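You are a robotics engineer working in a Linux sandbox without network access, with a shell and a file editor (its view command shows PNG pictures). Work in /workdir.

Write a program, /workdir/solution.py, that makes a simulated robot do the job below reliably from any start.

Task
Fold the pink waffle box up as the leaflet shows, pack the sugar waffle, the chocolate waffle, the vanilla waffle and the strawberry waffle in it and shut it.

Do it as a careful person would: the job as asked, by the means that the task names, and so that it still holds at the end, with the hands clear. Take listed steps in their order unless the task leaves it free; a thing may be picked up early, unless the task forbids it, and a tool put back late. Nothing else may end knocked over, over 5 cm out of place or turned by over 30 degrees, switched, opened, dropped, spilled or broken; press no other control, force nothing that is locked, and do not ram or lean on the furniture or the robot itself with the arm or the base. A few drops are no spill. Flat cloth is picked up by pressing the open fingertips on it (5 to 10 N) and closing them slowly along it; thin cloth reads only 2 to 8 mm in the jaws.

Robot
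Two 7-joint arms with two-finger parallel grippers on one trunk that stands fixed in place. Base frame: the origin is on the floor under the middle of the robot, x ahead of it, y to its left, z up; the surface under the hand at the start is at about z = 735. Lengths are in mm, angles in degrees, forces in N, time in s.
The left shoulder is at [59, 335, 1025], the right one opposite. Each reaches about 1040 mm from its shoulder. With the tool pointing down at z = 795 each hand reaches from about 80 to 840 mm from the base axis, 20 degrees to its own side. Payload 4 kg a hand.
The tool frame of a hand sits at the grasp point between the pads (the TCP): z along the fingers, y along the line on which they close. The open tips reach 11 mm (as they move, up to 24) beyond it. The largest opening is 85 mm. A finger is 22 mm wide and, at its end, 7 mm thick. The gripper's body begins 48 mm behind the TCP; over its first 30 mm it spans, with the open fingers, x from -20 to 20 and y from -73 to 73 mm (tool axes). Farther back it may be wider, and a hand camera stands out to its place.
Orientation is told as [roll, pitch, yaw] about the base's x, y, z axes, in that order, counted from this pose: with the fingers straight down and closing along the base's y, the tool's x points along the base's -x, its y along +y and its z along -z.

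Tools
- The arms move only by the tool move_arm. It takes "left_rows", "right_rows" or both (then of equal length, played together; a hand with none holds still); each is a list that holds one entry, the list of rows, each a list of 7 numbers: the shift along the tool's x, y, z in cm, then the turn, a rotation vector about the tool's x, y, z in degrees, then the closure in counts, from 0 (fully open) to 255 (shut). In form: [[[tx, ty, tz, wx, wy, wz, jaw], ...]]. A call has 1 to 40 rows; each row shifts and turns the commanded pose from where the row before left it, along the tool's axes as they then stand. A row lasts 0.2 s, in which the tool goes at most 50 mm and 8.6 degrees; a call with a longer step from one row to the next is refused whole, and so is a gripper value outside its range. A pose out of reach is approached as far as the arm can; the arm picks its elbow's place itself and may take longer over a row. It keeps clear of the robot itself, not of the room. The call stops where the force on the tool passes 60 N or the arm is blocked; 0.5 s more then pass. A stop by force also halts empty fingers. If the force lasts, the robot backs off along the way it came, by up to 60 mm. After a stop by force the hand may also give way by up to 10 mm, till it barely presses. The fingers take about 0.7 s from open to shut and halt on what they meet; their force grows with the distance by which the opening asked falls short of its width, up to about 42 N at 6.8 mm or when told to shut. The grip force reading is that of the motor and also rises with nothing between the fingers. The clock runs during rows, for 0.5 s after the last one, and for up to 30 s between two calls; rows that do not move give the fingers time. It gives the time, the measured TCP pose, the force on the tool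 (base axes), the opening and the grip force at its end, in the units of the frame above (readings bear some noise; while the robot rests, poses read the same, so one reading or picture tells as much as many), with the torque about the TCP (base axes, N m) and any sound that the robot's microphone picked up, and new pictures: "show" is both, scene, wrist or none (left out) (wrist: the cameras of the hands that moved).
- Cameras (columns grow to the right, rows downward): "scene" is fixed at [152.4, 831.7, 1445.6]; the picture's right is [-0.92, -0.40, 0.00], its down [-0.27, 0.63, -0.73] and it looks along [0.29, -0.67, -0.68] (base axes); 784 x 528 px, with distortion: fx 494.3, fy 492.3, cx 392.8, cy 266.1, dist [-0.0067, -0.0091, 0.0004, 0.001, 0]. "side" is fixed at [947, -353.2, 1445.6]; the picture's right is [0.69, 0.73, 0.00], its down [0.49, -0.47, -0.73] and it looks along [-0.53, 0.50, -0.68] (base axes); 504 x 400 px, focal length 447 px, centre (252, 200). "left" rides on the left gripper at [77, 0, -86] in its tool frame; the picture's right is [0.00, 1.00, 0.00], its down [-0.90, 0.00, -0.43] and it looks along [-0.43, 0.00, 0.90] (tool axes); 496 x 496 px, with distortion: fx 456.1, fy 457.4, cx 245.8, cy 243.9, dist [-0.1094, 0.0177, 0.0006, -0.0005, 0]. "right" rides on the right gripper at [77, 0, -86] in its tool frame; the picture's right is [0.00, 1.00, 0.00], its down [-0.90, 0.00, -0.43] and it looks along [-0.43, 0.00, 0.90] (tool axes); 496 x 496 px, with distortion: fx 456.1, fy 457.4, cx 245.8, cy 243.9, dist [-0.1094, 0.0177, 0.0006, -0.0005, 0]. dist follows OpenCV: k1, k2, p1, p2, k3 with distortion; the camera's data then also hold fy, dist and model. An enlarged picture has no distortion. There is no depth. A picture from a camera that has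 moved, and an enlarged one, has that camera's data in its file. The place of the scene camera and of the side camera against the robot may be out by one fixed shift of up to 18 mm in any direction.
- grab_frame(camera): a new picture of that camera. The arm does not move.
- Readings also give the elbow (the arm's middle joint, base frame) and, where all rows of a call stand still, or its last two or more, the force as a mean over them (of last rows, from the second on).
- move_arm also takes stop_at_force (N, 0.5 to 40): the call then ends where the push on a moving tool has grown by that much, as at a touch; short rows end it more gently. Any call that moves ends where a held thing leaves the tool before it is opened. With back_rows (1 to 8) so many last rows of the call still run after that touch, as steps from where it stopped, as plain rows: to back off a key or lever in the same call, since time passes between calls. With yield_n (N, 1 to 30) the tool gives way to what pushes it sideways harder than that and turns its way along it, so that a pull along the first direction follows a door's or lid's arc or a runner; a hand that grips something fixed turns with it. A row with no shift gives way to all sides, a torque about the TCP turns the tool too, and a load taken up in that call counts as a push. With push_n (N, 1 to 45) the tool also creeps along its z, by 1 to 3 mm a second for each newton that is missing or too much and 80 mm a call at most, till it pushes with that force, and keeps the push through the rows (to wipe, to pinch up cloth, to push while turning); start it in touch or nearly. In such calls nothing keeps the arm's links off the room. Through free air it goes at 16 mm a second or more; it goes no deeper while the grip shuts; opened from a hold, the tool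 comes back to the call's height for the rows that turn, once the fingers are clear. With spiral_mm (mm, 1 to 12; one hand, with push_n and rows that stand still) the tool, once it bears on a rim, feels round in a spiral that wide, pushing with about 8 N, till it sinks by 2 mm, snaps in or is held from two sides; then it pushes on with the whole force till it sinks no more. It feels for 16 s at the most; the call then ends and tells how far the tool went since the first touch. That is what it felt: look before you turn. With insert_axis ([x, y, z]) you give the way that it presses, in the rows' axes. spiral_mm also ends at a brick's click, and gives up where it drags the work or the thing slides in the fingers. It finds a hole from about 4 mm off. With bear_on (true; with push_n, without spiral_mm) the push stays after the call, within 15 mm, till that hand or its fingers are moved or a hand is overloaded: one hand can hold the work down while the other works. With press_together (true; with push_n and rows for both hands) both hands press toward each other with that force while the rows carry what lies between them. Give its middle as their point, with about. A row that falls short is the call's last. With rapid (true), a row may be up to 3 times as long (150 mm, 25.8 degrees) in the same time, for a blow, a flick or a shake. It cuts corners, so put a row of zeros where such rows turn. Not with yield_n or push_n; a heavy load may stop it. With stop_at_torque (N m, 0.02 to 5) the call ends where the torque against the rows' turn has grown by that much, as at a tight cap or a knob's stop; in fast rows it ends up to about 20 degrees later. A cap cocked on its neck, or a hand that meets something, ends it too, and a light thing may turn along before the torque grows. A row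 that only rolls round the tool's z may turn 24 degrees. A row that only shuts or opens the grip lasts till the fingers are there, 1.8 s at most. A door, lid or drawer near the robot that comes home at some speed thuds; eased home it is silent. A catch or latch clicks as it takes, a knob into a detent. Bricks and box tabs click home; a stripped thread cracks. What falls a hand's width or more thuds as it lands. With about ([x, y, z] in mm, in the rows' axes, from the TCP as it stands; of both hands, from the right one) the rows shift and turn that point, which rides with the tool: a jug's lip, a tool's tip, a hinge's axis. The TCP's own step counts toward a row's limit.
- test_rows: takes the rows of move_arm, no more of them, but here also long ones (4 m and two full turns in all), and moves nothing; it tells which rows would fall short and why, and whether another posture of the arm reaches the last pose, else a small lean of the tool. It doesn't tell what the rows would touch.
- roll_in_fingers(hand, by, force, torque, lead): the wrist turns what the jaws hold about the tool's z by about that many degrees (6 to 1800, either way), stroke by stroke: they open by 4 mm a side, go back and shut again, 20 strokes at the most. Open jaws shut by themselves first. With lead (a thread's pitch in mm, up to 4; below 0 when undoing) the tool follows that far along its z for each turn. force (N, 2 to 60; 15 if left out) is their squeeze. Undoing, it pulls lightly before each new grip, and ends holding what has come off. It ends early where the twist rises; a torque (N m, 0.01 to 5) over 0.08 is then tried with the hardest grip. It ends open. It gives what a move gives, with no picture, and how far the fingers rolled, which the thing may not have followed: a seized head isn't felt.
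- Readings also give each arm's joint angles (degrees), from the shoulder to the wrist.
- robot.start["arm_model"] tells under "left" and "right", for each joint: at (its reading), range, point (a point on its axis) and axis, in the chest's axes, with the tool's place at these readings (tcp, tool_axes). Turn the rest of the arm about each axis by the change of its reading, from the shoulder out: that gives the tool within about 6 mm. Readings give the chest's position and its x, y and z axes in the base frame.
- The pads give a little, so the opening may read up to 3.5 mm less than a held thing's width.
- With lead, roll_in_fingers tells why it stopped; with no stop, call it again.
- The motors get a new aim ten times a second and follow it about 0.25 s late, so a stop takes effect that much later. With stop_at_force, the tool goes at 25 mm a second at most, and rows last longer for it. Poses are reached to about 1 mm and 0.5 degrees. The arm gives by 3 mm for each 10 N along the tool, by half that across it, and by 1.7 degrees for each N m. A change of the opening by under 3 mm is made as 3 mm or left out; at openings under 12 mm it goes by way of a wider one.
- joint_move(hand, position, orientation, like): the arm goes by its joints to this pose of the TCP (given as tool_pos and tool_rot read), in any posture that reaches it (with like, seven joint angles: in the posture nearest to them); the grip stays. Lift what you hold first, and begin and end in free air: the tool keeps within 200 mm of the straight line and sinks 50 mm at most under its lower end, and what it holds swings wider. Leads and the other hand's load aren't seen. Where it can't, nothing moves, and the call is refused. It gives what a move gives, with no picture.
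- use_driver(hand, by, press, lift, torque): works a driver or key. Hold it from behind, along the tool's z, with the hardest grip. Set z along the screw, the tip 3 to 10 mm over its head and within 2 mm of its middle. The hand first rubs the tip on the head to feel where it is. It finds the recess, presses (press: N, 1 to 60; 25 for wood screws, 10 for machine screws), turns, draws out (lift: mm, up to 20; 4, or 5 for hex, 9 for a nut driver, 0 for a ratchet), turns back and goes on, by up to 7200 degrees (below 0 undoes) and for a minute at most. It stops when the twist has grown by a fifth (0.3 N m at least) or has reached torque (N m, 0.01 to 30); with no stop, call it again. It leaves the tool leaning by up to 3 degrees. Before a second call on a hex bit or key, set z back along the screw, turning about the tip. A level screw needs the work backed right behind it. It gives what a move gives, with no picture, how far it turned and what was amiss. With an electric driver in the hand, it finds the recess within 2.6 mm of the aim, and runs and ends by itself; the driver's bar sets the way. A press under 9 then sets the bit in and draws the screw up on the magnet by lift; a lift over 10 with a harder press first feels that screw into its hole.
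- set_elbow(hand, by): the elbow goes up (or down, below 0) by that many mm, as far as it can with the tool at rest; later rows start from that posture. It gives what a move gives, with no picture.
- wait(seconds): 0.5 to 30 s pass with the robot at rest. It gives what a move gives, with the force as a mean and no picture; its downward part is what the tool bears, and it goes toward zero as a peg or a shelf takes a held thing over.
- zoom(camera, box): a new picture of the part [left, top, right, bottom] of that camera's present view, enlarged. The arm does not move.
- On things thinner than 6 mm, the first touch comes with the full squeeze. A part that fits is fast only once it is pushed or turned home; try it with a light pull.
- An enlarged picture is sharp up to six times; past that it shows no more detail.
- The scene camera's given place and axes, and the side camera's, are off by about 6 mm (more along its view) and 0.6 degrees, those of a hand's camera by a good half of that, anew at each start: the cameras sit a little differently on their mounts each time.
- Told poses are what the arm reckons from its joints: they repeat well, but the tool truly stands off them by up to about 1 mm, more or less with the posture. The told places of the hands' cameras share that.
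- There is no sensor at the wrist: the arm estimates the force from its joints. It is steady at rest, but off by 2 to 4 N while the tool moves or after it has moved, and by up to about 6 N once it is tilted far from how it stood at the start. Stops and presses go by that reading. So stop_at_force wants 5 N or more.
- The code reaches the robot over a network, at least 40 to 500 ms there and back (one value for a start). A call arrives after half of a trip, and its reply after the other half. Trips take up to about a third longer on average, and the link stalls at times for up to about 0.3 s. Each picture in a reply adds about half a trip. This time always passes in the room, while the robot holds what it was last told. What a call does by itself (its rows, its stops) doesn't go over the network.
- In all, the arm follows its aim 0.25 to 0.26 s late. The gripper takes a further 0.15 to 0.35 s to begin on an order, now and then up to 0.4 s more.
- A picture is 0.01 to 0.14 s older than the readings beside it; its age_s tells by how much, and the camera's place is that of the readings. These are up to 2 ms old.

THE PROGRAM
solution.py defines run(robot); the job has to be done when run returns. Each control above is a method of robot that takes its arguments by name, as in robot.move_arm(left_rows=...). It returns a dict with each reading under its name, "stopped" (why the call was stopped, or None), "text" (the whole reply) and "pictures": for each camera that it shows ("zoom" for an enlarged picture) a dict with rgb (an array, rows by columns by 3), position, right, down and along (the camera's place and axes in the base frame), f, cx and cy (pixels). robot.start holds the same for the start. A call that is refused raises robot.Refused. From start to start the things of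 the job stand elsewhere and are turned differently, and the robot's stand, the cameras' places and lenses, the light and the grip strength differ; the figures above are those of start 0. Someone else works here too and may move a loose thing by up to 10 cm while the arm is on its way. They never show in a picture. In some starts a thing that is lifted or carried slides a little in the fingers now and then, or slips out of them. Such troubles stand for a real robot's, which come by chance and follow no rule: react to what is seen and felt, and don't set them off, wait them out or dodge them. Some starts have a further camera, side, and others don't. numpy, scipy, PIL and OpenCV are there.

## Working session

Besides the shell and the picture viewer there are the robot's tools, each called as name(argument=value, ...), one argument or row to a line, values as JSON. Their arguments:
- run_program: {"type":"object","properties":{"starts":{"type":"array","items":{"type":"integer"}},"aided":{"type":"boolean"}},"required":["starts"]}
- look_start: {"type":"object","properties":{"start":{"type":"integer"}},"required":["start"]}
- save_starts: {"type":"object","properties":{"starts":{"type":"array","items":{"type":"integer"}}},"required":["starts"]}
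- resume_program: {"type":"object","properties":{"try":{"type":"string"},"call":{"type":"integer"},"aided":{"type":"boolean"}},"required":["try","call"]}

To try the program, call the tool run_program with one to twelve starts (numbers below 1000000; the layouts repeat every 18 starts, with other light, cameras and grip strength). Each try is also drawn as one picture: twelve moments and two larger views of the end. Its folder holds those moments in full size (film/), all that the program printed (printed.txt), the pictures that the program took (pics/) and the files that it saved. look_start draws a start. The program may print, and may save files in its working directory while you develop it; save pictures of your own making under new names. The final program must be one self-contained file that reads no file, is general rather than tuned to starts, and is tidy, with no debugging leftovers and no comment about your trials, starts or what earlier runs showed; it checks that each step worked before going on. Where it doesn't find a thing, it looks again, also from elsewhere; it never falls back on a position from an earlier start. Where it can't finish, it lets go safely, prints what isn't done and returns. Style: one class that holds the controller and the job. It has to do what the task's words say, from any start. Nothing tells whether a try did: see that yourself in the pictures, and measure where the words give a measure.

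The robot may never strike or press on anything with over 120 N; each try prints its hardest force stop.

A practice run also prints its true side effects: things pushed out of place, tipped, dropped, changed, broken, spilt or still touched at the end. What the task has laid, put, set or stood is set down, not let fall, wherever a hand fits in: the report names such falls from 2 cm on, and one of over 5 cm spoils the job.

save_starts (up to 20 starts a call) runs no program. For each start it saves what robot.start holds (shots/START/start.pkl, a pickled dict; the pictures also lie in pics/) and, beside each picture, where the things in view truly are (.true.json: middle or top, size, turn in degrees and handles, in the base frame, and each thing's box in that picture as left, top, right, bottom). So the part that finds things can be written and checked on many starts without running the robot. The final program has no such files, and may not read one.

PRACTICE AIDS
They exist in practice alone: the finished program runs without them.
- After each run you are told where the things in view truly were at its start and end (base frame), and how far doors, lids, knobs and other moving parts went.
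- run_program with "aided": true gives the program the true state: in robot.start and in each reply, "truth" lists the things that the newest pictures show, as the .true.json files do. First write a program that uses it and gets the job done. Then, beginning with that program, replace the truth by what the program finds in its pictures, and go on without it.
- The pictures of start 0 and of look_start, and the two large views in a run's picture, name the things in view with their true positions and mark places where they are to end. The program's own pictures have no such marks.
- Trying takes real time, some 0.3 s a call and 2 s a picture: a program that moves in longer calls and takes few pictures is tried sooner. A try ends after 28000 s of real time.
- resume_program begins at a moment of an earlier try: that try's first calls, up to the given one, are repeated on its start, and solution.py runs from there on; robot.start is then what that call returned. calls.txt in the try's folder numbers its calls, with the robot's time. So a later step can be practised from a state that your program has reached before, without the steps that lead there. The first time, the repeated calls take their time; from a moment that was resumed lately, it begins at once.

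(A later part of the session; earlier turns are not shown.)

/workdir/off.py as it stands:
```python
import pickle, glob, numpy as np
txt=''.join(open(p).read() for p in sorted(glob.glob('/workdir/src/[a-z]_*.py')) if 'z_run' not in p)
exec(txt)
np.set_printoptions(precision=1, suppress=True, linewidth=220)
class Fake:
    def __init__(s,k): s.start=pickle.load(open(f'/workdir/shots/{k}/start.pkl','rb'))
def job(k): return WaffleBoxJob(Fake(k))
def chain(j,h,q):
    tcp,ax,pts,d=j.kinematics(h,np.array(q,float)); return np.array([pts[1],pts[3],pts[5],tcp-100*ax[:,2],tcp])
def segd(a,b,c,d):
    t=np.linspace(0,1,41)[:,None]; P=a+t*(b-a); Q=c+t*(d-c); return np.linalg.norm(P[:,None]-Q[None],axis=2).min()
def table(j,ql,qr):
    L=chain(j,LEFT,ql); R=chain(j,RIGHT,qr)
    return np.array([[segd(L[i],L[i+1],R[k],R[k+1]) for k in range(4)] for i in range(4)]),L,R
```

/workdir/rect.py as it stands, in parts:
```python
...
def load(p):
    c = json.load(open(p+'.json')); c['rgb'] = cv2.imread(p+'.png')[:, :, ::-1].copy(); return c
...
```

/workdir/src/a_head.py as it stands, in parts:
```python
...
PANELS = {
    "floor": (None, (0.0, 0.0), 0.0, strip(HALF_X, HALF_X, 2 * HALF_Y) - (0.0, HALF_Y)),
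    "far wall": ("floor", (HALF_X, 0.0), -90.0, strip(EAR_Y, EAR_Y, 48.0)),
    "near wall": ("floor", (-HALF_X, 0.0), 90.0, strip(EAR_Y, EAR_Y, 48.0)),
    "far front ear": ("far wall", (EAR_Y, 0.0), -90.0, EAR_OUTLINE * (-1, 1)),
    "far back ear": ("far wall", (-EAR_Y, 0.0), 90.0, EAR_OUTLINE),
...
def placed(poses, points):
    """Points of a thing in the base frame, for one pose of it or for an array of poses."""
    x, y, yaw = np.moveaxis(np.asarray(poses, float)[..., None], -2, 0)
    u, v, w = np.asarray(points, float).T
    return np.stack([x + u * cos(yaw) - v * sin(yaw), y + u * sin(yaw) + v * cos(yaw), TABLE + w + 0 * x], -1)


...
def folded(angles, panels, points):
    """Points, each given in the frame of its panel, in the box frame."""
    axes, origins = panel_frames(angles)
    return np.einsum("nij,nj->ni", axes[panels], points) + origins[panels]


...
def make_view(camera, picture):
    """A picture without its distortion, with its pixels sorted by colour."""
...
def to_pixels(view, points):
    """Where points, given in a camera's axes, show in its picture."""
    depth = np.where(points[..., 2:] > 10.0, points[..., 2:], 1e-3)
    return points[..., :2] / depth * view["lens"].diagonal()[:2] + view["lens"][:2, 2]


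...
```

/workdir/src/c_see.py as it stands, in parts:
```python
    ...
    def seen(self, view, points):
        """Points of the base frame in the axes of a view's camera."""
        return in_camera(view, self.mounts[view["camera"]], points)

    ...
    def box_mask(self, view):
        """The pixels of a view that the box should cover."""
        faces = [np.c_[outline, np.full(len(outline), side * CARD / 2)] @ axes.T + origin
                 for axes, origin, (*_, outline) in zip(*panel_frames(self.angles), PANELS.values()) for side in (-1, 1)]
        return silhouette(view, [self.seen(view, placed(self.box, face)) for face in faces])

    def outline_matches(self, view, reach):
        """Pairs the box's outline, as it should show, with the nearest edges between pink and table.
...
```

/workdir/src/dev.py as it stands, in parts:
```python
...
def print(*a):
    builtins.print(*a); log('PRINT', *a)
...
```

run_program(
  starts=[9,3,14,4,17,6],
  aided=true,
)

```text
start 9: the program ran to its end; ended at 115 s after 50 calls; force stops 1, the hardest at 72 N; side effects: none; picture: runs/030_start9/film.png
truly, at the start (base frame, mm): pink waffle box middle [389.0, 276.0, 736.0], turned -5.0 degrees; sugar waffle middle [453.0, -194.0, 749.0], turned -25.0 degrees; pink waffle box inside top [389.0, 278.0, 737.0], turned -5.0 degrees; chocolate waffle middle [487.0, -126.0, 749.0], turned -30.0 degrees; vanilla waffle middle [351.0, -143.0, 749.0], turned -28.0 degrees; strawberry waffle middle [385.0, -75.0, 749.0], turned -24.0 degrees; pink waffle box right side middle [519.0, 264.0, 736.0], turned to 0.0 degrees (shut 90.0, open 0.0); pink waffle box right front ear middle [509.0, 152.0, 736.0], turned to -0.0 degrees (shut 90.0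, open 0.0); pink waffle box front wall middle [379.0, 167.0, 736.0], turned to -0.0 degrees (shut 90.0, open 0.0); pink waffle box wall top middle [376.0, 140.0, 736.0], turned to -0.0 degrees (shut 90.0, open 0.0); waffle box leaflet middle [736.0, 289.0, 868.0], turned -95.0 degrees; pink waffle box inner wall middle [374.0, 113.0, 736.0], turned to -0.0 degrees (shut 90.0, open 0.0); pink waffle box right back ear middle [529.0, 373.0, 736.0], turned to 0.0 degrees (shut 90.0, open 0.0); waffle tray middle [419.0, -135.0, 741.0], turned -117.0 degrees; pink waffle box back wall middle [399.0, 386.0, 736.0], turned to -0.0 degrees (shut 90.0, open 0.0); pink waffle box left side middle [259.0, 288.0, 736.0], turned to 0.0 degrees (shut 90.0, open 0.0)
truly, at the end (base frame, mm): pink waffle box middle [449.0, 197.0, 736.0], turned 0.0 degrees; sugar waffle middle [453.0, -194.0, 749.0], turned -25.0 degrees; pink waffle box inside top [449.0, 198.0, 738.0], turned 0.0 degrees; chocolate waffle middle [487.0, -126.0, 749.0], turned -30.0 degrees; vanilla waffle middle [351.0, -143.0, 749.0], turned -28.0 degrees; strawberry waffle middle [385.0, -75.0, 749.0], turned -24.0 degrees; pink waffle box right side middle [558.0, 196.0, 760.0], turned to 81.7 degrees (shut 90.0, open 0.0); pink waffle box right back ear middle [559.0, 306.0, 760.0], turned to -0.8 degrees (shut 90.0, open 0.0); pink waffle box back wall middle [449.0, 307.0, 736.0], turned to -0.3 degrees (shut 90.0, open 0.0); waffle box leaflet middle [736.0, 289.0, 868.0], turned -95.0 degrees; pink waffle box right front ear middle [559.0, 85.0, 760.0], turned to -0.8 degrees (shut 90.0, open 0.0); pink waffle box right lid wing middle [570.0, 415.0, 736.0], turned to 0.0 degrees (shut 90.0, open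 0.0); pink waffle box front wall middle [448.0, 87.0, 736.0], turned to 0.2 degrees (shut 90.0, open 0.0); pink waffle box lid middle [449.0, 412.0, 736.0], turned to 0.2 degrees (shut 90.0, open 0.0); pink waffle box wall top middle [448.0, 60.0, 736.0], turned to 0.0 degrees (shut 90.0, open 0.0); pink waffle box left side middle [318.0, 197.0, 736.0], turned to 0.0 degrees (shut 90.0, open 0.0)
truly, parts that move: pink waffle box right side turns from 90 (shut) to 0 (open) degrees: 0 at the start, 0 to 138.5 on the way, 81.7 at the end; pink waffle box right front ear turns from 90 (shut) to 0 (open) degrees: -0 at the start, -5.6 to -0 on the way, -0.8 at the end; pink waffle box front wall turns from 90 (shut) to 0 (open) degrees: -0 at the start, -0 to 0.2 on the way, 0.2 at the end; pink waffle box wall top turns from 90 (shut) to 0 (open) degrees: -0 at the start, -0 to -0 on the way, 0 at the end; pink waffle box inner wall turns from 90 (shut) to 0 (open) degrees: -0 at the start, -0 to -0 on the way, 0 at the end; pink waffle box right back ear turns from 90 (shut) to 0 (open) degrees: 0 at the start, -5.6 to 0 on the way, -0.8 at the end; pink waffle box back wall turns from 90 (shut) to 0 (open) degrees: -0 at the start, -0.3 to -0 on the way, -0.3 at the end; pink waffle box left side turns from 90 (shut) to 0 (open) degrees: 0 at the start, 0 to 0 on the way, 0 at the end
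TROUBLE the left hand did not get to its place

start 3: the program ran to its end; ended at 9 s after 5 calls; force stops 0; side effects: none; picture: runs/030_start3/film.png
truly, at the start (base frame, mm): pink waffle box middle [447.0, 351.0, 736.0], turned 9.0 degrees; sugar waffle middle [344.0, -9.0, 749.0], turned 174.0 degrees; pink waffle box inside top [447.0, 352.0, 737.0], turned 9.0 degrees; chocolate waffle middle [333.0, -84.0, 749.0], turned 169.0 degrees; vanilla waffle middle [457.0, -25.0, 749.0], turned 171.0 degrees; strawberry waffle middle [446.0, -100.0, 749.0], turned 175.0 degrees; pink waffle box right side middle [576.0, 371.0, 736.0], turned to 0.0 degrees (shut 90.0, open 0.0); waffle tray middle [395.0, -54.0, 741.0], turned 82.0 degrees; pink waffle box back wall middle [430.0, 459.0, 736.0], turned to -0.0 degrees (shut 90.0, open 0.0); pink waffle box right back ear middle [559.0, 479.0, 736.0], turned to 0.0 degrees (shut 90.0, open 0.0); pink waffle box front wall middle [464.0, 242.0, 736.0], turned to -0.0 degrees (shut 90.0, open 0.0); pink waffle box right front ear middle [593.0, 260.0, 736.0], turned to -0.0 degrees (shut 90.0, open 0.0); pink waffle box wall top middle [468.0, 215.0, 736.0], turned to -0.0 degrees (shut 90.0, open 0.0); pink waffle box inner wall middle [472.0, 189.0, 736.0], turned to -0.0 degrees (shut 90.0, open 0.0); pink waffle box left side middle [318.0, 331.0, 736.0], turned to 0.0 degrees (shut 90.0, open 0.0); waffle box leaflet middle [792.0, 295.0, 868.0], turned -91.0 degrees
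truly, at the end (base frame, mm): pink waffle box middle [447.0, 351.0, 736.0], turned 9.0 degrees; sugar waffle middle [344.0, -9.0, 749.0], turned 174.0 degrees; pink waffle box inside top [447.0, 352.0, 737.0], turned 9.0 degrees; chocolate waffle middle [333.0, -84.0, 749.0], turned 169.0 degrees; vanilla waffle middle [457.0, -25.0, 749.0], turned 171.0 degrees; strawberry waffle middle [446.0, -100.0, 749.0], turned 175.0 degrees; pink waffle box back wall middle [430.0, 459.0, 736.0], turned to -0.0 degrees (shut 90.0, open 0.0); pink waffle box lid middle [414.0, 564.0, 736.0], turned to 0.0 degrees (shut 90.0, open 0.0); pink waffle box right lid wing middle [533.0, 586.0, 736.0], turned to 0.0 degrees (shut 90.0, open 0.0); pink waffle box right back ear middle [559.0, 479.0, 736.0], turned to 0.0 degrees (shut 90.0, open 0.0); pink waffle box left lid wing middle [294.0, 548.0, 736.0], turned to 0.0 degrees (shut 90.0, open 0.0); pink waffle box left back ear middle [302.0, 439.0, 736.0], turned to 0.0 degrees (shut 90.0, open 0.0); pink waffle box lid flap middle [398.0, 664.0, 736.0], turned to 0.0 degrees (shut 90.0, open 0.0); pink waffle box right side middle [576.0, 371.0, 736.0], turned to 0.0 degrees (shut 90.0, open 0.0); pink waffle box left side middle [318.0, 331.0, 736.0], turned to 0.0 degrees (shut 90.0, open 0.0); waffle tray middle [395.0, -54.0, 741.0], turned 82.0 degrees
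truly, parts that move: pink waffle box right side turns from 90 (shut) to 0 (open) degrees: 0 at the start, 0 to 0 on the way, 0 at the end; pink waffle box back wall turns from 90 (shut) to 0 (open) degrees: -0 at the start, -0 to -0 on the way, -0 at the end; pink waffle box right back ear turns from 90 (shut) to 0 (open) degrees: 0 at the start, 0 to 0 on the way, 0 at the end; pink waffle box front wall turns from 90 (shut) to 0 (open) degrees: -0 at the start, -0 to -0 on the way, -0 at the end; pink waffle box right front ear turns from 90 (shut) to 0 (open) degrees: -0 at the start, -0 to -0 on the way, -0 at the end; pink waffle box wall top turns from 90 (shut) to 0 (open) degrees: -0 at the start, -0 to -0 on the way, -0 at the end; pink waffle box inner wall turns from 90 (shut) to 0 (open) degrees: -0 at the start, -0 to -0 on the way, -0 at the end; pink waffle box left side turns from 90 (shut) to 0 (open) degrees: 0 at the start, 0 to 0 on the way, 0 at the end
TROUBLE the left hand did not get to its place

start 14: the program ran to its end; ended at 107 s after 50 calls; force stops 1, the hardest at 63 N; side effects: none; picture: runs/030_start14/film.png
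truly, at the start (base frame, mm): pink waffle box middle [424.0, 200.0, 736.0], turned -26.0 degrees; sugar waffle middle [478.0, -133.0, 749.0], turned 70.0 degrees; pink waffle box inside top [424.0, 202.0, 737.0], turned -26.0 degrees; chocolate waffle middle [408.0, -105.0, 749.0], turned 65.0 degrees; vanilla waffle middle [435.0, -239.0, 749.0], turned 67.0 degrees; strawberry waffle middle [365.0, -210.0, 749.0], turned 71.0 degrees; waffle tray middle [422.0, -172.0, 741.0], turned -22.0 degrees; pink waffle box back wall middle [471.0, 299.0, 736.0], turned to -0.0 degrees (shut 90.0, open 0.0); pink waffle box right side middle [541.0, 144.0, 736.0], turned to 0.0 degrees (shut 90.0, open 0.0); pink waffle box right back ear middle [588.0, 242.0, 736.0], turned to 0.0 degrees (shut 90.0, open 0.0); pink waffle box lid middle [517.0, 395.0, 736.0], turned to 0.0 degrees (shut 90.0, open 0.0); pink waffle box front wall middle [376.0, 101.0, 736.0], turned to -0.0 degrees (shut 90.0, open 0.0); pink waffle box right lid wing middle [628.0, 345.0, 736.0], turned to 0.0 degrees (shut 90.0, open 0.0); pink waffle box right front ear middle [493.0, 43.0, 736.0], turned to -0.0 degrees (shut 90.0, open 0.0); pink waffle box left side middle [306.0, 257.0, 736.0], turned to 0.0 degrees (shut 90.0, open 0.0); pink waffle box left back ear middle [353.0, 355.0, 736.0], turned to 0.0 degrees (shut 90.0, open 0.0)
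truly, at the end (base frame, mm): pink waffle box middle [477.0, 230.0, 736.0], turned 6.0 degrees; sugar waffle middle [478.0, -133.0, 749.0], turned 70.0 degrees; pink waffle box inside top [476.0, 232.0, 738.0], turned 6.0 degrees; chocolate waffle middle [408.0, -105.0, 749.0], turned 65.0 degrees; vanilla waffle middle [435.0, -239.0, 749.0], turned 67.0 degrees; strawberry waffle middle [365.0, -210.0, 749.0], turned 71.0 degrees; pink waffle box right back ear middle [575.0, 351.0, 760.0], turned to -0.8 degrees (shut 90.0, open 0.0); pink waffle box right side middle [586.0, 242.0, 760.0], turned to 81.9 degrees (shut 90.0, open 0.0); pink waffle box back wall middle [465.0, 340.0, 736.0], turned to -0.1 degrees (shut 90.0, open 0.0); pink waffle box right front ear middle [598.0, 130.0, 760.0], turned to -0.8 degrees (shut 90.0, open 0.0); pink waffle box right lid wing middle [575.0, 461.0, 736.0], turned to 0.0 degrees (shut 90.0, open 0.0); pink waffle box lid middle [454.0, 445.0, 736.0], turned to 0.1 degrees (shut 90.0, open 0.0); pink waffle box front wall middle [488.0, 121.0, 736.0], turned to 0.1 degrees (shut 90.0, open 0.0); pink waffle box wall top middle [491.0, 94.0, 736.0], turned to -0.0 degrees (shut 90.0, open 0.0); waffle box leaflet middle [783.0, 144.0, 868.0], turned -79.0 degrees; pink waffle box left back ear middle [336.0, 326.0, 736.0], turned to 0.2 degrees (shut 90.0, open 0.0)
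truly, parts that move: pink waffle box back wall turns from 90 (shut) to 0 (open) degrees: -0 at the start, -0.1 to -0 on the way, -0.1 at the end; pink waffle box right side turns from 90 (shut) to 0 (open) degrees: 0 at the start, 0 to 139.1 on the way, 81.9 at the end; pink waffle box right back ear turns from 90 (shut) to 0 (open) degrees: 0 at the start, -6.7 to 0 on the way, -0.8 at the end; pink waffle box lid turns from 90 (shut) to 0 (open) degrees: 0 at the start, 0 to 0.1 on the way, 0.1 at the end; pink waffle box front wall turns from 90 (shut) to 0 (open) degrees: -0 at the start, -0 to 0.1 on the way, 0.1 at the end; pink waffle box right lid wing turns from 90 (shut) to 0 (open) degrees: 0 at the start, 0 to 0 on the way, 0 at the end; pink waffle box right front ear turns from 90 (shut) to 0 (open) degrees: -0 at the start, -6.7 to -0 on the way, -0.8 at the end; pink waffle box left side turns from 90 (shut) to 0 (open) degrees: 0 at the start, 0 to 0 on the way, -0 at the end
TROUBLE the left hand did not get to its place

start 4: the program ran to its end; ended at 36 s after 14 calls; force stops 0; side effects: none; picture: runs/030_start4/film.png
truly, at the start (base frame, mm): pink waffle box middle [415.0, 73.0, 736.0], turned -7.0 degrees; sugar waffle middle [476.0, -308.0, 749.0], turned 18.0 degrees; pink waffle box inside top [416.0, 74.0, 737.0], turned -7.0 degrees; chocolate waffle middle [455.0, -235.0, 749.0], turned 13.0 degrees; vanilla waffle middle [367.0, -339.0, 749.0], turned 15.0 degrees; strawberry waffle middle [346.0, -266.0, 749.0], turned 19.0 degrees; pink waffle box front wall middle [402.0, -36.0, 736.0], turned to -0.0 degrees (shut 90.0, open 0.0); pink waffle box wall top middle [399.0, -63.0, 736.0], turned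 to -0.0 degrees (shut 90.0, open 0.0); pink waffle box left side middle [286.0, 89.0, 736.0], turned to 0.0 degrees (shut 90.0, open 0.0); pink waffle box left front ear middle [272.0, -22.0, 736.0], turned to -0.0 degrees (shut 90.0, open 0.0); pink waffle box inner wall middle [395.0, -90.0, 736.0], turned to -0.0 degrees (shut 90.0, open 0.0); pink waffle box back wall middle [429.0, 182.0, 736.0], turned to -0.0 degrees (shut 90.0, open 0.0); pink waffle box right side middle [545.0, 57.0, 736.0], turned to 0.0 degrees (shut 90.0, open 0.0); pink waffle box left back ear middle [299.0, 197.0, 736.0], turned to 0.0 degrees (shut 90.0, open 0.0); pink waffle box right front ear middle [531.0, -54.0, 736.0], turned to -0.0 degrees (shut 90.0, open 0.0); pink waffle box right back ear middle [558.0, 166.0, 736.0], turned to 0.0 degrees (shut 90.0, open 0.0)
truly, at the end (base frame, mm): pink waffle box middle [415.0, 73.0, 736.0], turned -7.0 degrees; sugar waffle middle [476.0, -308.0, 749.0], turned 18.0 degrees; pink waffle box inside top [416.0, 74.0, 737.0], turned -7.0 degrees; chocolate waffle middle [455.0, -235.0, 749.0], turned 13.0 degrees; vanilla waffle middle [367.0, -339.0, 749.0], turned 15.0 degrees; strawberry waffle middle [346.0, -266.0, 749.0], turned 19.0 degrees; pink waffle box front wall middle [402.0, -36.0, 736.0], turned to -0.0 degrees (shut 90.0, open 0.0); pink waffle box wall top middle [399.0, -63.0, 736.0], turned to -0.0 degrees (shut 90.0, open 0.0); pink waffle box inner wall middle [395.0, -90.0, 736.0], turned to -0.0 degrees (shut 90.0, open 0.0); pink waffle box lid middle [442.0, 287.0, 736.0], turned to 0.0 degrees (shut 90.0, open 0.0); pink waffle box lid flap middle [454.0, 387.0, 736.0], turned to 0.0 degrees (shut 90.0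, open 0.0); pink waffle box right lid wing middle [562.0, 275.0, 736.0], turned to 0.0 degrees (shut 90.0, open 0.0); pink waffle box left front ear middle [272.0, -22.0, 736.0], turned to -0.0 degrees (shut 90.0, open 0.0); pink waffle box right front ear middle [531.0, -54.0, 736.0], turned to -0.0 degrees (shut 90.0, open 0.0); pink waffle box back wall middle [429.0, 182.0, 736.0], turned to -0.0 degrees (shut 90.0, open 0.0); pink waffle box left lid wing middle [322.0, 305.0, 736.0], turned to 0.0 degrees (shut 90.0, open 0.0)
truly, parts that move: pink waffle box front wall turns from 90 (shut) to 0 (open) degrees: -0 at the start, -0 to -0 on the way, -0 at the end; pink waffle box wall top turns from 90 (shut) to 0 (open) degrees: -0 at the start, -0 to -0 on the way, -0 at the end; pink waffle box left side turns from 90 (shut) to 0 (open) degrees: 0 at the start, 0 to 0 on the way, 0 at the end; pink waffle box left front ear turns from 90 (shut) to 0 (open) degrees: -0 at the start, -0 to -0 on the way, -0 at the end; pink waffle box inner wall turns from 90 (shut) to 0 (open) degrees: -0 at the start, -0 to -0 on the way, -0 at the end; pink waffle box back wall turns from 90 (shut) to 0 (open) degrees: -0 at the start, -0 to -0 on the way, -0 at the end; pink waffle box right side turns from 90 (shut) to 0 (open) degrees: 0 at the start, 0 to 0 on the way, 0 at the end; pink waffle box left back ear turns from 90 (shut) to 0 (open) degrees: 0 at the start, 0 to 0 on the way, 0 at the end
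TROUBLE the right hand did not get to its place

start 17: the program ran to its end; ended at 102 s after 50 calls; force stops 1, the hardest at 72 N; side effects: none; picture: runs/030_start17/film.png
truly, at the start (base frame, mm): pink waffle box middle [367.0, 151.0, 736.0], turned -17.0 degrees; sugar waffle middle [414.0, -273.0, 749.0], turned -31.0 degrees; pink waffle box inside top [367.0, 153.0, 737.0], turned -17.0 degrees; chocolate waffle middle [455.0, -210.0, 749.0], turned -36.0 degrees; vanilla waffle middle [318.0, -211.0, 749.0], turned -34.0 degrees; strawberry waffle middle [360.0, -147.0, 749.0], turned -30.0 degrees; waffle tray middle [387.0, -210.0, 741.0], turned -123.0 degrees; pink waffle box right side middle [492.0, 113.0, 736.0], turned to 0.0 degrees (shut 90.0, open 0.0); pink waffle box back wall middle [399.0, 257.0, 736.0], turned to -0.0 degrees (shut 90.0, open 0.0); pink waffle box right back ear middle [523.0, 218.0, 736.0], turned to 0.0 degrees (shut 90.0, open 0.0); pink waffle box right front ear middle [459.0, 6.0, 736.0], turned to -0.0 degrees (shut 90.0, open 0.0); pink waffle box front wall middle [335.0, 46.0, 736.0], turned to -0.0 degrees (shut 90.0, open 0.0); pink waffle box wall top middle [327.0, 20.0, 736.0], turned to -0.0 degrees (shut 90.0, open 0.0); pink waffle box inner wall middle [319.0, -5.0, 736.0], turned to -0.0 degrees (shut 90.0, open 0.0); pink waffle box left side middle [242.0, 189.0, 736.0], turned to 0.0 degrees (shut 90.0, open 0.0); waffle box leaflet middle [735.0, 184.0, 868.0], turned -79.0 degrees
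truly, at the end (base frame, mm): pink waffle box middle [465.0, 122.0, 736.0], turned 9.0 degrees; sugar waffle middle [414.0, -273.0, 749.0], turned -31.0 degrees; pink waffle box inside top [465.0, 124.0, 738.0], turned 9.0 degrees; chocolate waffle middle [455.0, -210.0, 749.0], turned -36.0 degrees; vanilla waffle middle [318.0, -211.0, 749.0], turned -34.0 degrees; strawberry waffle middle [360.0, -147.0, 749.0], turned -30.0 degrees; pink waffle box right side middle [573.0, 140.0, 760.0], turned to 81.5 degrees (shut 90.0, open 0.0); pink waffle box right back ear middle [556.0, 248.0, 760.0], turned to -0.9 degrees (shut 90.0, open 0.0); waffle box leaflet middle [735.0, 184.0, 868.0], turned -79.0 degrees; pink waffle box back wall middle [447.0, 231.0, 736.0], turned to -0.0 degrees (shut 90.0, open 0.0); pink waffle box right front ear middle [592.0, 30.0, 760.0], turned to -0.9 degrees (shut 90.0, open 0.0); pink waffle box right lid wing middle [549.0, 358.0, 736.0], turned to 0.0 degrees (shut 90.0, open 0.0); pink waffle box lid middle [430.0, 335.0, 736.0], turned to -0.0 degrees (shut 90.0, open 0.0); pink waffle box front wall middle [482.0, 14.0, 736.0], turned to 0.0 degrees (shut 90.0, open 0.0); pink waffle box wall top middle [487.0, -13.0, 736.0], turned to 0.0 degrees (shut 90.0, open 0.0); pink waffle box left back ear middle [319.0, 209.0, 736.0], turned to 0.1 degrees (shut 90.0, open 0.0)
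truly, parts that move: pink waffle box right side turns from 90 (shut) to 0 (open) degrees: 0 at the start, 0 to 138.3 on the way, 81.5 at the end; pink waffle box back wall turns from 90 (shut) to 0 (open) degrees: -0 at the start, -0 to -0 on the way, -0 at the end; pink waffle box right back ear turns from 90 (shut) to 0 (open) degrees: 0 at the start, -5.2 to 0 on the way, -0.9 at the end; pink waffle box right front ear turns from 90 (shut) to 0 (open) degrees: -0 at the start, -5.3 to -0 on the way, -0.9 at the end; pink waffle box front wall turns from 90 (shut) to 0 (open) degrees: -0 at the start, -0 to -0 on the way, 0 at the end; pink waffle box wall top turns from 90 (shut) to 0 (open) degrees: -0 at the start, -0 to -0 on the way, 0 at the end; pink waffle box inner wall turns from 90 (shut) to 0 (open) degrees: -0 at the start, -0 to -0 on the way, 0 at the end; pink waffle box left side turns from 90 (shut) to 0 (open) degrees: 0 at the start, 0 to 0 on the way, 0 at the end
TROUBLE the left hand did not get to its place

start 6: the program ran to its end; ended at 111 s after 49 calls; force stops 1, the hardest at 76 N; side effects: none; picture: runs/030_start6/film.png
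truly, at the start (base frame, mm): pink waffle box middle [450.0, 194.0, 736.0], turned -23.0 degrees; sugar waffle middle [549.0, -71.0, 749.0], turned 112.0 degrees; pink waffle box inside top [450.0, 195.0, 737.0], turned -23.0 degrees; chocolate waffle middle [478.0, -97.0, 749.0], turned 107.0 degrees; vanilla waffle middle [589.0, -178.0, 749.0], turned 109.0 degrees; strawberry waffle middle [518.0, -204.0, 749.0], turned 113.0 degrees; waffle tray middle [534.0, -138.0, 741.0], turned 20.0 degrees; pink waffle box front wall middle [407.0, 93.0, 736.0], turned to -0.0 degrees (shut 90.0, open 0.0); pink waffle box wall top middle [396.0, 68.0, 736.0], turned to -0.0 degrees (shut 90.0, open 0.0); pink waffle box left side middle [330.0, 245.0, 736.0], turned to 0.0 degrees (shut 90.0, open 0.0); pink waffle box inner wall middle [386.0, 43.0, 736.0], turned to 0.0 degrees (shut 90.0, open 0.0); pink waffle box right side middle [570.0, 143.0, 736.0], turned to 0.0 degrees (shut 90.0, open 0.0); pink waffle box back wall middle [493.0, 295.0, 736.0], turned to -0.0 degrees (shut 90.0, open 0.0); pink waffle box left front ear middle [286.0, 142.0, 736.0], turned to -0.0 degrees (shut 90.0, open 0.0); pink waffle box right front ear middle [526.0, 40.0, 736.0], turned to -0.0 degrees (shut 90.0, open 0.0); pink waffle box left back ear middle [373.0, 345.0, 736.0], turned to 0.0 degrees (shut 90.0, open 0.0)
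truly, at the end (base frame, mm): pink waffle box middle [488.0, 262.0, 736.0], turned 0.0 degrees; sugar waffle middle [549.0, -71.0, 749.0], turned 112.0 degrees; pink waffle box inside top [488.0, 263.0, 738.0], turned 0.0 degrees; chocolate waffle middle [478.0, -97.0, 749.0], turned 107.0 degrees; vanilla waffle middle [589.0, -178.0, 749.0], turned 109.0 degrees; strawberry waffle middle [518.0, -204.0, 749.0], turned 113.0 degrees; pink waffle box right side middle [597.0, 262.0, 760.0], turned to 82.2 degrees (shut 90.0, open 0.0); pink waffle box right back ear middle [597.0, 371.0, 760.0], turned to -0.6 degrees (shut 90.0, open 0.0); pink waffle box back wall middle [487.0, 372.0, 736.0], turned to -0.0 degrees (shut 90.0, open 0.0); pink waffle box right front ear middle [598.0, 150.0, 760.0], turned to -0.6 degrees (shut 90.0, open 0.0); pink waffle box right lid wing middle [608.0, 481.0, 736.0], turned to 0.0 degrees (shut 90.0, open 0.0); pink waffle box lid middle [487.0, 477.0, 736.0], turned to 0.0 degrees (shut 90.0, open 0.0); pink waffle box front wall middle [488.0, 152.0, 736.0], turned to -0.0 degrees (shut 90.0, open 0.0); waffle box leaflet middle [830.0, 238.0, 868.0], turned -94.0 degrees; pink waffle box wall top middle [489.0, 124.0, 736.0], turned to -0.0 degrees (shut 90.0, open 0.0); pink waffle box left side middle [357.0, 261.0, 736.0], turned to 0.0 degrees (shut 90.0, open 0.0)
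truly, parts that move: pink waffle box front wall turns from 90 (shut) to 0 (open) degrees: -0 at the start, -0 to -0 on the way, -0 at the end; pink waffle box wall top turns from 90 (shut) to 0 (open) degrees: -0 at the start, -0 to -0 on the way, -0 at the end; pink waffle box left side turns from 90 (shut) to 0 (open) degrees: 0 at the start, 0 to 0 on the way, 0 at the end; pink waffle box inner wall turns from 90 (shut) to 0 (open) degrees: 0 at the start, 0 to 0 on the way, 0 at the end; pink waffle box right side turns from 90 (shut) to 0 (open) degrees: 0 at the start, 0 to 139.3 on the way, 82.2 at the end; pink waffle box back wall turns from 90 (shut) to 0 (open) degrees: -0 at the start, -0 to -0 on the way, -0 at the end; pink waffle box left front ear turns from 90 (shut) to 0 (open) degrees: -0 at the start, -0 to -0 on the way, 0 at the end; pink waffle box right front ear turns from 90 (shut) to 0 (open) degrees: -0 at the start, -7.3 to -0 on the way, -0.6 at the end
TROUBLE the left hand did not get to its place
```

```bash
cd /workdir; cut -c1-250 runs/030_start9/log.txt; for k in 3 4; do echo; tail -n 5 runs/030_start$k/log.txt | cut -c1-350; done; for k in 14 17 6; do echo; grep -E "==|MOUNT|true|DRAG" runs/030_start$k/log.txt | cut -c1-250;  done
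```

```text
#1 3s r tip [  35.5 -475.4  349. ] lag [0.4 0.  0.6] att [5 0 0] F [ 0.1  0.4 -0.1] w85.3 g0.0 q [-20   8 -48  92   6  83 151] gap428 
#3 6s l tip [  0.3  89.9 309.8] lag [-0.3  0.1 -0.2] att [5 0 0] F [0.4 0.7 1.8] w85.3 g0.1 q [-60  12 -64  99  11  76 174] gap566 
#5 11s l tip [  0.6 160.1 309.5] lag [-0.6 -0.1  0.1] att [95  0  0] F [-0.2 -0.4  1.9] w85.3 g0.1 q [-55  11 -46  96   8  76  98] gap628 
#7 15s l tip [ 40.  200.2 309.8] lag [-0.  -0.2 -0.2] att [-175    0    0] F [0.1 0.7 1.5] w85.3 g0.0 q [-40  16 -26  87   7  78  13] gap632 
#9 19s l tip [ -0.4  70.7 308.9] lag [ 0.4 -0.7  0.7] att [-85   0   0] F [0.6 0.6 1.5] w85.3 g0.0 q [-21   5 -20 100   2  75 -89] gap546 
#11 30s l tip [ 23.5 231.1 240.1] lag [ 0.9 -1.1  0.4] att [  0 -25   0] F [-0.2  0.8  1.8] w85.3 g0.1 q [ -84   71 -122  118   72   87  143] gap645 
#12 33s r tip [ -20.3 -169.6  239.5] lag [ 0.3 -0.4  0.1] att [50  0  0] F [0.1 0.9 0.3] w85.3 g0.0 q [ 31  42 -52  72  32  80 145] gap375 
#14 38s r tip [  0.  -34.9 225.2] lag [-0.1 -0.7  0.3] att [-90   0 -25] F [ 0.5  1.3 -1.5] w85.3 g0.1 q [ 42  38 -22  76   3  46  25] gap313 
#15 40s l tip [ 24.4 230.2 240. ] lag [ 0.  -0.1  0.5] att [  0 -25   0] F [-0.3  0.2  1.7] w85.3 g0.1 q [ -84   71 -122  118   72   87  143] gap313 
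    waffle tray [ 419.3 -132.    63.1] true ([419.0, -135.0], -117.0)
    waffle box leaflet [630.  234.   -4.7] true ([736.0, 289.0], -95.0)
== #23 survey ok=True box [388.9 275.4  -5.4] err [-0.1 -0.6 -0. ] len 3210 wood [0 0 0 1]  cpu0.5
MOUNTS {'scene': [-6.48, 10.28, 25.63, 0.56, 0.28, 0.31], 'right': [-3.24, -1.02, 3.46, 0.11, 0.04, -0.42], 'left': [-2.01, -3.0, 6.21, -0.42, 0.08, -0.26], 'side': [0.7, 2.12, 27.09, -0.04, -0.01, 0.17]}
@@ MARK survey call 23 clock 40.0
STEP far wall box [388.9 275.4  -5.4] margin [56.1]
#24 53s r tip [-69.8   1.4   9.1] lag [-0.2 -1.4 -0.3] att [-90   0 -20] F [ 1.   0.2 -1.6] w85.3 g0.1 q [ 56  56 -14  81   9  26  15] gap293 
#25 55s r tip [-68.8   3.1   7.6] lag [-1.2 -3.   1.2] att [-90   0 -21] F [ -1.6 -10.6  28.9] w85.5 g0.8 q [ 56  56 -14  81   9  25  15] gap295 
#26 56s r tip [-69.2   3.1   7.8] lag [ -2.5 -10.4   1.1] att [-90   0 -22] F [-1.6  0.  32. ] w85.5 g1.0 q [ 55  56 -14  82   9  23  15] gap296 
== #30 far wall ok=True box [389.4 277.1  -5.4] err [-0.6 -0.9 -0.1] len 2250 wood [0 0 0 2]  cpu0.6
#31 63s l tip [175.5  -0.1   4.8] lag [0.4 0.1 0.3] att [4 0 1] F [-1.2 -0.   0. ] w70.5 g0.1 q [-29  81 -84  92  81  83 120] gap248 
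#32 64s l tip [175.3  -0.5   1.2] lag [ 0.5  0.5 -6.1] att [4 0 1] F [-1.4  0.5  1.2] w70.5 g0.0 q [-29  82 -83  92  81  82 120] gap248 touch
#33 66s l tip [167.6   1.1   1.7] lag [-5.4 -1.1 -1. ] att [ 3 -1  1] F [10.9  0.4 -0.6] w69.9 g0.0 q [-30  81 -83  95  82  81 119] gap240 
#34 68s l tip [167.7   1.1   1.4] lag [-3.3 -1.1 -0.6] att [ 3 -1  1] F [8.4 1.5 0.7] w70.5 g0.1 q [-30  81 -83  94  82  82 119] gap240 
#35 74s l tip [91.3  0.8 27.6] lag [-1.1 -0.9 -2. ] att [0 0 0] F [4.5 0.5 6.1] w70.8 g0.9 q [-34  77 -86 109  79  82 112] gap168 
#37 84s l tip [135.1   1.2  60.9] lag [ 0.2 -1.2  0.4] att [0 0 0] F [ 0.4  0.7 -0.9] w70.5 g0.1 q [-32  75 -88  99  76  85 120] gap214 
#38 87s r tip [-69.6  -0.2  25. ] lag [-0.6 -1.5 29.2] att [-90   0 -20] F [0.9 0.9 0. ] w85.3 g0.0 q [ 56  54 -14  80   9  28  14] gap213 
#39 90s r tip [  1.  -36.3 224.1] lag [-1.   0.7  1.4] att [-90   0 -25] F [ 0.7  1.  -2.1] w85.3 g0.0 q [ 41  38 -23  75   3  47  26] gap159 
#40 92s l tip [ 24.4 231.8 239.8] lag [ 0.  -1.9  0.7] att [  0 -25   0] F [1.1 0.1 0.1] w85.3 g0.0 q [ -84   72 -122  117   73   88  144] gap316 
== #44 far wall ok=True box [389.6 276.7  -5.2] err [ 0.  -0.7 -0.1] len 2660 wood [0 0 0 1] fwa=82/81.6 cpu0.8
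    waffle box leaflet [635.  260.7  -4.7] true ([736.0, 289.0], -95.0)
@@ MARK far wall call 44 clock 92.5
#45 101s r tip [  59.7 -231.2  179.9] lag [-0.3 -0.6  0.6] att [-85   3 -25] F [ 1.2  1.2 -0.8] w85.3 g0.0 q [  8  32 -36 100  -3  38  55] gap503 
DRAG [389.6 276.7  -5.2] -> [448. 196.   0.]
#46 105s l tip [109.9   1.3  15.4] lag [ 0.4 -1.3  1.1] att [90  0  0] F [0.5 2.9 1.4] w45.2 g0.1 q [-32  69 -74 105  72  70  28] gap283 
#47 107s l tip [106.3   1.7  13. ] lag [-0.  -1.7  0.9] att [90  0  0] F [ 1.6  1.6 -0.2] w2.3 g17.3 q [-32  68 -74 106  72  70  28] gap283 
#48 111s l tip [106.7   1.5  16. ] lag [-0.5 -1.5  0.4] att [90  0  0] F [-0.7  1.   0.5] w44.7 g0.0 q [-20  71 -72  90  70  73  25] gap239 
#49 113s r tip [  0.3 -34.9 224.9] lag [-0.3 -0.7  0.6] att [-90   0 -25] F [ 1.2  0.5 -1. ] w85.3 g0.2 q [ 26  38 -30  78   1  50  42] gap135 
#50 115s l tip [ 94.3  52.7 143.9] lag [-73.9 179.2  91.4] att [76 -2 -7] F [-1.2  1.4 -1.6] w72.8 g1.7 q [-23  59 -79  90  64  86  43] gap151 STOP stopped in row 7 (left hand): the force on the tool passed its limit at 72 N (the readings
PRINT TROUBLE the left hand did not get to its place

#1 3s r tip [-150.4 -534.8  349.9] lag [ 0.6 -0.4 -0.3] att [-8  0  0] F [ 0.1 -1.5  1.3] w85.3 g0.0 q [  5   5 -18  92   2  83 156] gap429 
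#3 6s l tip [ -0.6  90.3 310.3] lag [ 0.7 -0.3 -0.7] att [-8  0  0] F [-0.1  0.1  0.1] w85.3 g0.1 q [  35   21   72   93  -20   81 -141] gap487 
#5 9s l tip [ -0.6 155.8 312.7] lag [ 0.6  4.2 -3.1] att [75  0  0] F [-0.5 -0.9 -0.7] w85.3 g0.0 q [  19   60  122   90  -56  117 -175] gap425 
     > left hand out of reach, approached as far as the arm can: row 13 (row 13: joint 6, 7 at its end (1 is at the shoulder); short by 5.0 mm and 7.0 degrees)
PRINT TROUBLE the left hand did not get to its place

#11 30s l tip [ 24.3 229.2 239.9] lag [0.1 0.8 0.6] att [  0 -25   0] F [ 1.4 -2.9  1.1] w85.2 g0.0 q [-56  10 -66 120  18  32 166] gap508 
#12 32s r tip [ -19.8 -169.3  238.9] lag [-0.2 -0.7  0.7] att [52  0  0] F [-2.5  0.4  0.7] w85.2 g0.1 q [  87   29   76  101  -30   73 -138] gap399 
#14 36s r tip [ -10.1 -105.7  232. ] lag [10.1 67.9 -7.2] att [-16   0 -12] F [-0.  -0.4  2.1] w85.2 g0.0 q [  80   70  120  102  -74  117 -175] gap302 
     > right hand out of reach, approached as far as the arm can: row 11 (row 11: joint 6, 7 at its end (1 is at the shoulder); short by 7.0 mm and 7.0 degrees)
PRINT TROUBLE the right hand did not get to its place

    waffle tray [ 421.3 -168.   -22.7] true ([422.0, -172.0], -22.0)
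    waffle box leaflet [686.  128.   10.7] true ([783.0, 144.0], -79.0)
== #24 survey ok=True box [423.5 198.9 -26.1] err [-0.3 -1.1 -0.3] len 2780 wood [1 0 0 1]  cpu0.5
MOUNTS {'scene': [1.4, -0.66, 16.95, 0.04, 0.53, 0.67], 'right': [-3.95, 0.35, 5.23, 0.08, 0.16, 0.07], 'left': [-0.53, -3.19, 6.29, -0.17, -0.37, -0.23], 'side': [9.65, 2.64, 28.44, -0.02, 0.06, 0.59]}
== #31 far wall ok=True box [424.4 200.6 -26.1] err [ 0.2 -1.2 -0.4] len 2390 wood [1 0 0 1]  cpu0.6
== #44 far wall ok=True box [423.7 200.4 -26. ] err [-0.3 -1.4 -0.4] len 2705 wood [1 1 0 2] fwa=82/81.8 cpu0.7
DRAG [423.7 200.4 -26. ] -> [476. 228.   6.]

    waffle tray [ 387.3 -204.7   56. ] true ([387.0, -210.0], -123.0)
    waffle box leaflet [638.  168.   11.3] true ([735.0, 184.0], -79.0)
== #23 survey ok=True box [367.7 152.2 -17. ] err [ 0.7  1.2 -0.1] len 2475 wood [0 1 0 1]  cpu0.6
MOUNTS {'scene': [7.99, 8.93, 32.22, -0.42, -0.42, -0.03], 'right': [-5.93, -1.19, 4.12, 0.25, 0.12, 0.13], 'left': [2.64, -6.54, 8.09, -0.36, 0.24, -0.41], 'side': [-5.35, 5.48, 26.0, -0.3, 0.37, 0.51]}
== #30 far wall ok=True box [367.4 152.7 -17.2] err [ 0.2  0.7 -0.2] len 1970 wood [0 0 0 1]  cpu0.5
== #44 far wall ok=True box [367.4 152.3 -16.7] err [0.7 0.6 0. ] len 2235 wood [0 0 0 0] fwa=84/81.4 cpu0.9
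DRAG [367.4 152.3 -16.7] -> [464. 124.   9.]

    waffle tray [ 532.  -136.7   20. ] true ([534.0, -138.0], 20.0)
    waffle box leaflet [730. 244.  -4.] true ([830.0, 238.0], -94.0)
== #23 survey ok=True box [449.6 192.5 -23.3] err [-0.2 -1.3 -0.3] len 3420 wood [0 0 0 1]  cpu0.6
MOUNTS {'scene': [8.96, 13.63, 21.9, 0.04, -0.33, 0.11], 'right': [-3.34, 1.02, 0.15, 0.17, 0.26, 0.11], 'left': [1.69, -2.51, -0.54, -0.4, 0.39, -0.04], 'side': [-15.98, 12.68, 22.95, 0.16, 0.57, -0.06]}
== #30 far wall ok=True box [450.3 194.2 -23.3] err [-0.1 -1.  -0.2] len 2255 wood [0 0 0 1]  cpu0.6
== #43 far wall ok=True box [450.1 194.  -22.9] err [ 0.  -1.2 -0.1] len 3045 wood [0 0 0 0] fwa=83/82.2 cpu0.9
DRAG [450.1 194.  -22.9] -> [488. 260.   0.]
```

```bash
cd /workdir; cat >> off.py <<'E'
def shot(path):
    d=pickle.load(open(path,'rb')); V=[]
    for v in d['views']:
        K=v['lens']; rgb=cv2.imdecode(v['png'],1)
        V.append(make_view(v['camera'],dict(rgb=rgb,f=K[0,0],fy=K[1,1],cx=K[0,2],cy=K[1,2],position=v['position'],right=v['axes'][0],down=v['axes'][1],along=v['axes'][2])))
    d['V']=V; return d
def restore(j,d):
    j.box=d['box'].copy(); j.angles=dict(d['angles']); j.mounts={k:v.copy() for k,v in d['mounts'].items()}
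def draw(j,v,reach=3.):
    im=v['rgb'][...,::-1].copy(); m=j.box_mask(v); cs,_=cv2.findContours(m,cv2.RETR_LIST,cv2.CHAIN_APPROX_NONE); cv2.drawContours(im,cs,-1,(0,255,0),1)
    for p in j.outline_matches(v,reach)[3]: cv2.circle(im,tuple(np.round(p).astype(int)),1,(255,0,0),-1)
    return im
def tile(ims,n=4,size=(496,496)):
    ims=[cv2.copyMakeBorder(i[:size[1],:size[0]],0,max(0,size[1]-i.shape[0]),0,max(0,size[0]-i.shape[1]),0) for i in ims]
    while len(ims)%n: ims.append(0*ims[0])
    return np.vstack([np.hstack(ims[i:i+n]) for i in range(0,len(ims),n)])
E
cat > t5.py <<'E'
from off import *
import collections
res=collections.defaultdict(list); percam=collections.defaultdict(list)
for k in (9,14,17,6):
    j=job(k); D=[shot(f) for f in sorted(glob.glob(f'runs/030_start{k}/shot_*.pkl'))]
    D=[d for d in D if d['step']=='survey']; restore(j,D[-1]); V=[v for d in D for v in d['V']]
    for v in V:
        pan,pts,nor,pix=j.outline_matches(v,4.)
        sh=j.seen(v,placed(j.box,folded(j.angles,pan,pts))); r=np.sum((pix-to_pixels(v,sh))*nor,1); sc=v['lens'][0,0]/sh[:,2]
        percam[k,v['camera']]+=list(r)
        if v['camera'] in('left','right'):
            for p,q,x in zip(pan,pts,r/sc):
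                o=list(PANELS.values())[p][3]; e=np.argmin([abs(np.cross(b-a,q[:2]-a))/np.linalg.norm(b-a) for a,b in zip(o,np.roll(o,-1,0))])
                res[list(PANELS)[p],e].append(x)
    if k==9: cv2.imwrite('view/a.png',tile([draw(j,v) for v in V[:8]]))
for k,v in percam.items(): print(k,len(v),f'{np.median(v):.2f} {np.std(v):.2f}')
for k,v in sorted(res.items()): print(k,len(v),f'{np.median(v):.2f} {np.std(v):.2f}',end=' | ')
E
python3 t5.py 2>&1 | grep -v Deprec
```

```text
  o=list(PANELS.values())[p][3]; e=np.argmin([abs(np.cross(b-a,q[:2]-a))/np.linalg.norm(b-a) for a,b in zip(o,np.roll(o,-1,0))])
(9, 'right') 508 0.19 1.63
(9, 'left') 752 0.33 1.64
(9, 'scene') 384 -0.01 0.47
(9, 'side') 531 -0.02 0.51
(14, 'right') 556 0.25 1.89
(14, 'left') 761 0.59 1.82
(14, 'scene') 264 -0.00 0.45
(14, 'side') 529 -0.00 0.50
(17, 'right') 436 0.39 2.02
(17, 'left') 765 0.33 1.46
(17, 'scene') 488 0.02 0.74
(17, 'side') 263 0.13 0.59
(6, 'right') 510 0.24 1.78
(6, 'left') 752 0.39 1.48
(6, 'scene') 555 -0.02 0.76
(6, 'side') 564 -0.01 0.52
('back wall', np.int64(2)) 11 1.94 1.95 | ('far back ear', np.int64(1)) 225 0.78 0.90 | ('far back ear', np.int64(2)) 135 -0.23 1.03 | ('far back ear', np.int64(3)) 167 -0.95 1.22 | ('far back ear', np.int64(4)) 1 -0.29 0.00 | ('far front ear', np.int64(1)) 84 0.86 1.65 | ('far front ear', np.int64(2)) 46 1.27 1.88 | ('far front ear', np.int64(3)) 87 0.88 0.97 | ('far front ear', np.int64(4)) 3 0.22 0.62 | ('far wall', np.int64(1)) 1 -2.58 0.00 | ('far wall', np.int64(2)) 769 -0.15 0.93 | ('far wall', np.int64(3)) 1 2.69 0.00 | ('far wing', np.int64(1)) 132 1.94 1.17 | ('far wing', np.int64(2)) 293 0.17 0.72 | ('far wing', np.int64(3)) 79 0.89 0.96 | ('far wing', np.int64(4)) 101 1.82 1.04 | ('far wing', np.int64(5)) 64 2.66 0.98 |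 ('far wing', np.int64(6)) 6 1.96 0.51 | ('flap', np.int64(1)) 144 0.90 1.00 | ('flap', np.int64(2)) 409 0.78 0.74 | ('flap', np.int64(3)) 64 1.96 0.64 | ('front wall', np.int64(2)) 4 2.18 2.36 | ('inner wall', np.int64(1)) 115 1.61 0.66 | ('inner wall', np.int64(2)) 599 0.13 1.35 | ('inner wall', np.int64(3)) 160 2.26 1.11 | ('lid', np.int64(1)) 18 -0.84 1.00 | ('lid', np.int64(2)) 26 0.57 1.16 | ('lid', np.int64(3)) 10 0.64 1.33 | ('near back ear', np.int64(1)) 139 0.40 0.58 | ('near back ear', np.int64(2)) 70 -0.66 0.79 | ('near back ear', np.int64(3)) 84 -1.83 1.08 | ('near front ear', np.int64(1)) 25 0.73 0.54 | ('near front ear', np.int64(2)) 12 1.14 0.71 | ('near front ear', np.int64(3)) 54 1.62 1.35 | ('near front ear', np.int64(4)) 6 0.60 0.30 | ('near wall', np.int64(2)) 530 -0.51 0.41 | ('near wing', np.int64(1)) 67 1.93 0.65 | ('near wing', np.int64(2)) 165 1.33 0.79 | ('near wing', np.int64(3)) 38 2.51 1.03 | ('near wing', np.int64(4)) 50 3.52 1.10 | ('near wing', np.int64(5)) 29 3.87 1.02 | ('near wing', np.int64(6)) 6 3.93 0.19 | ('rim', np.int64(1)) 7 2.55 0.53 | ('rim', np.int64(3)) 4 3.00 0.25 | 
```

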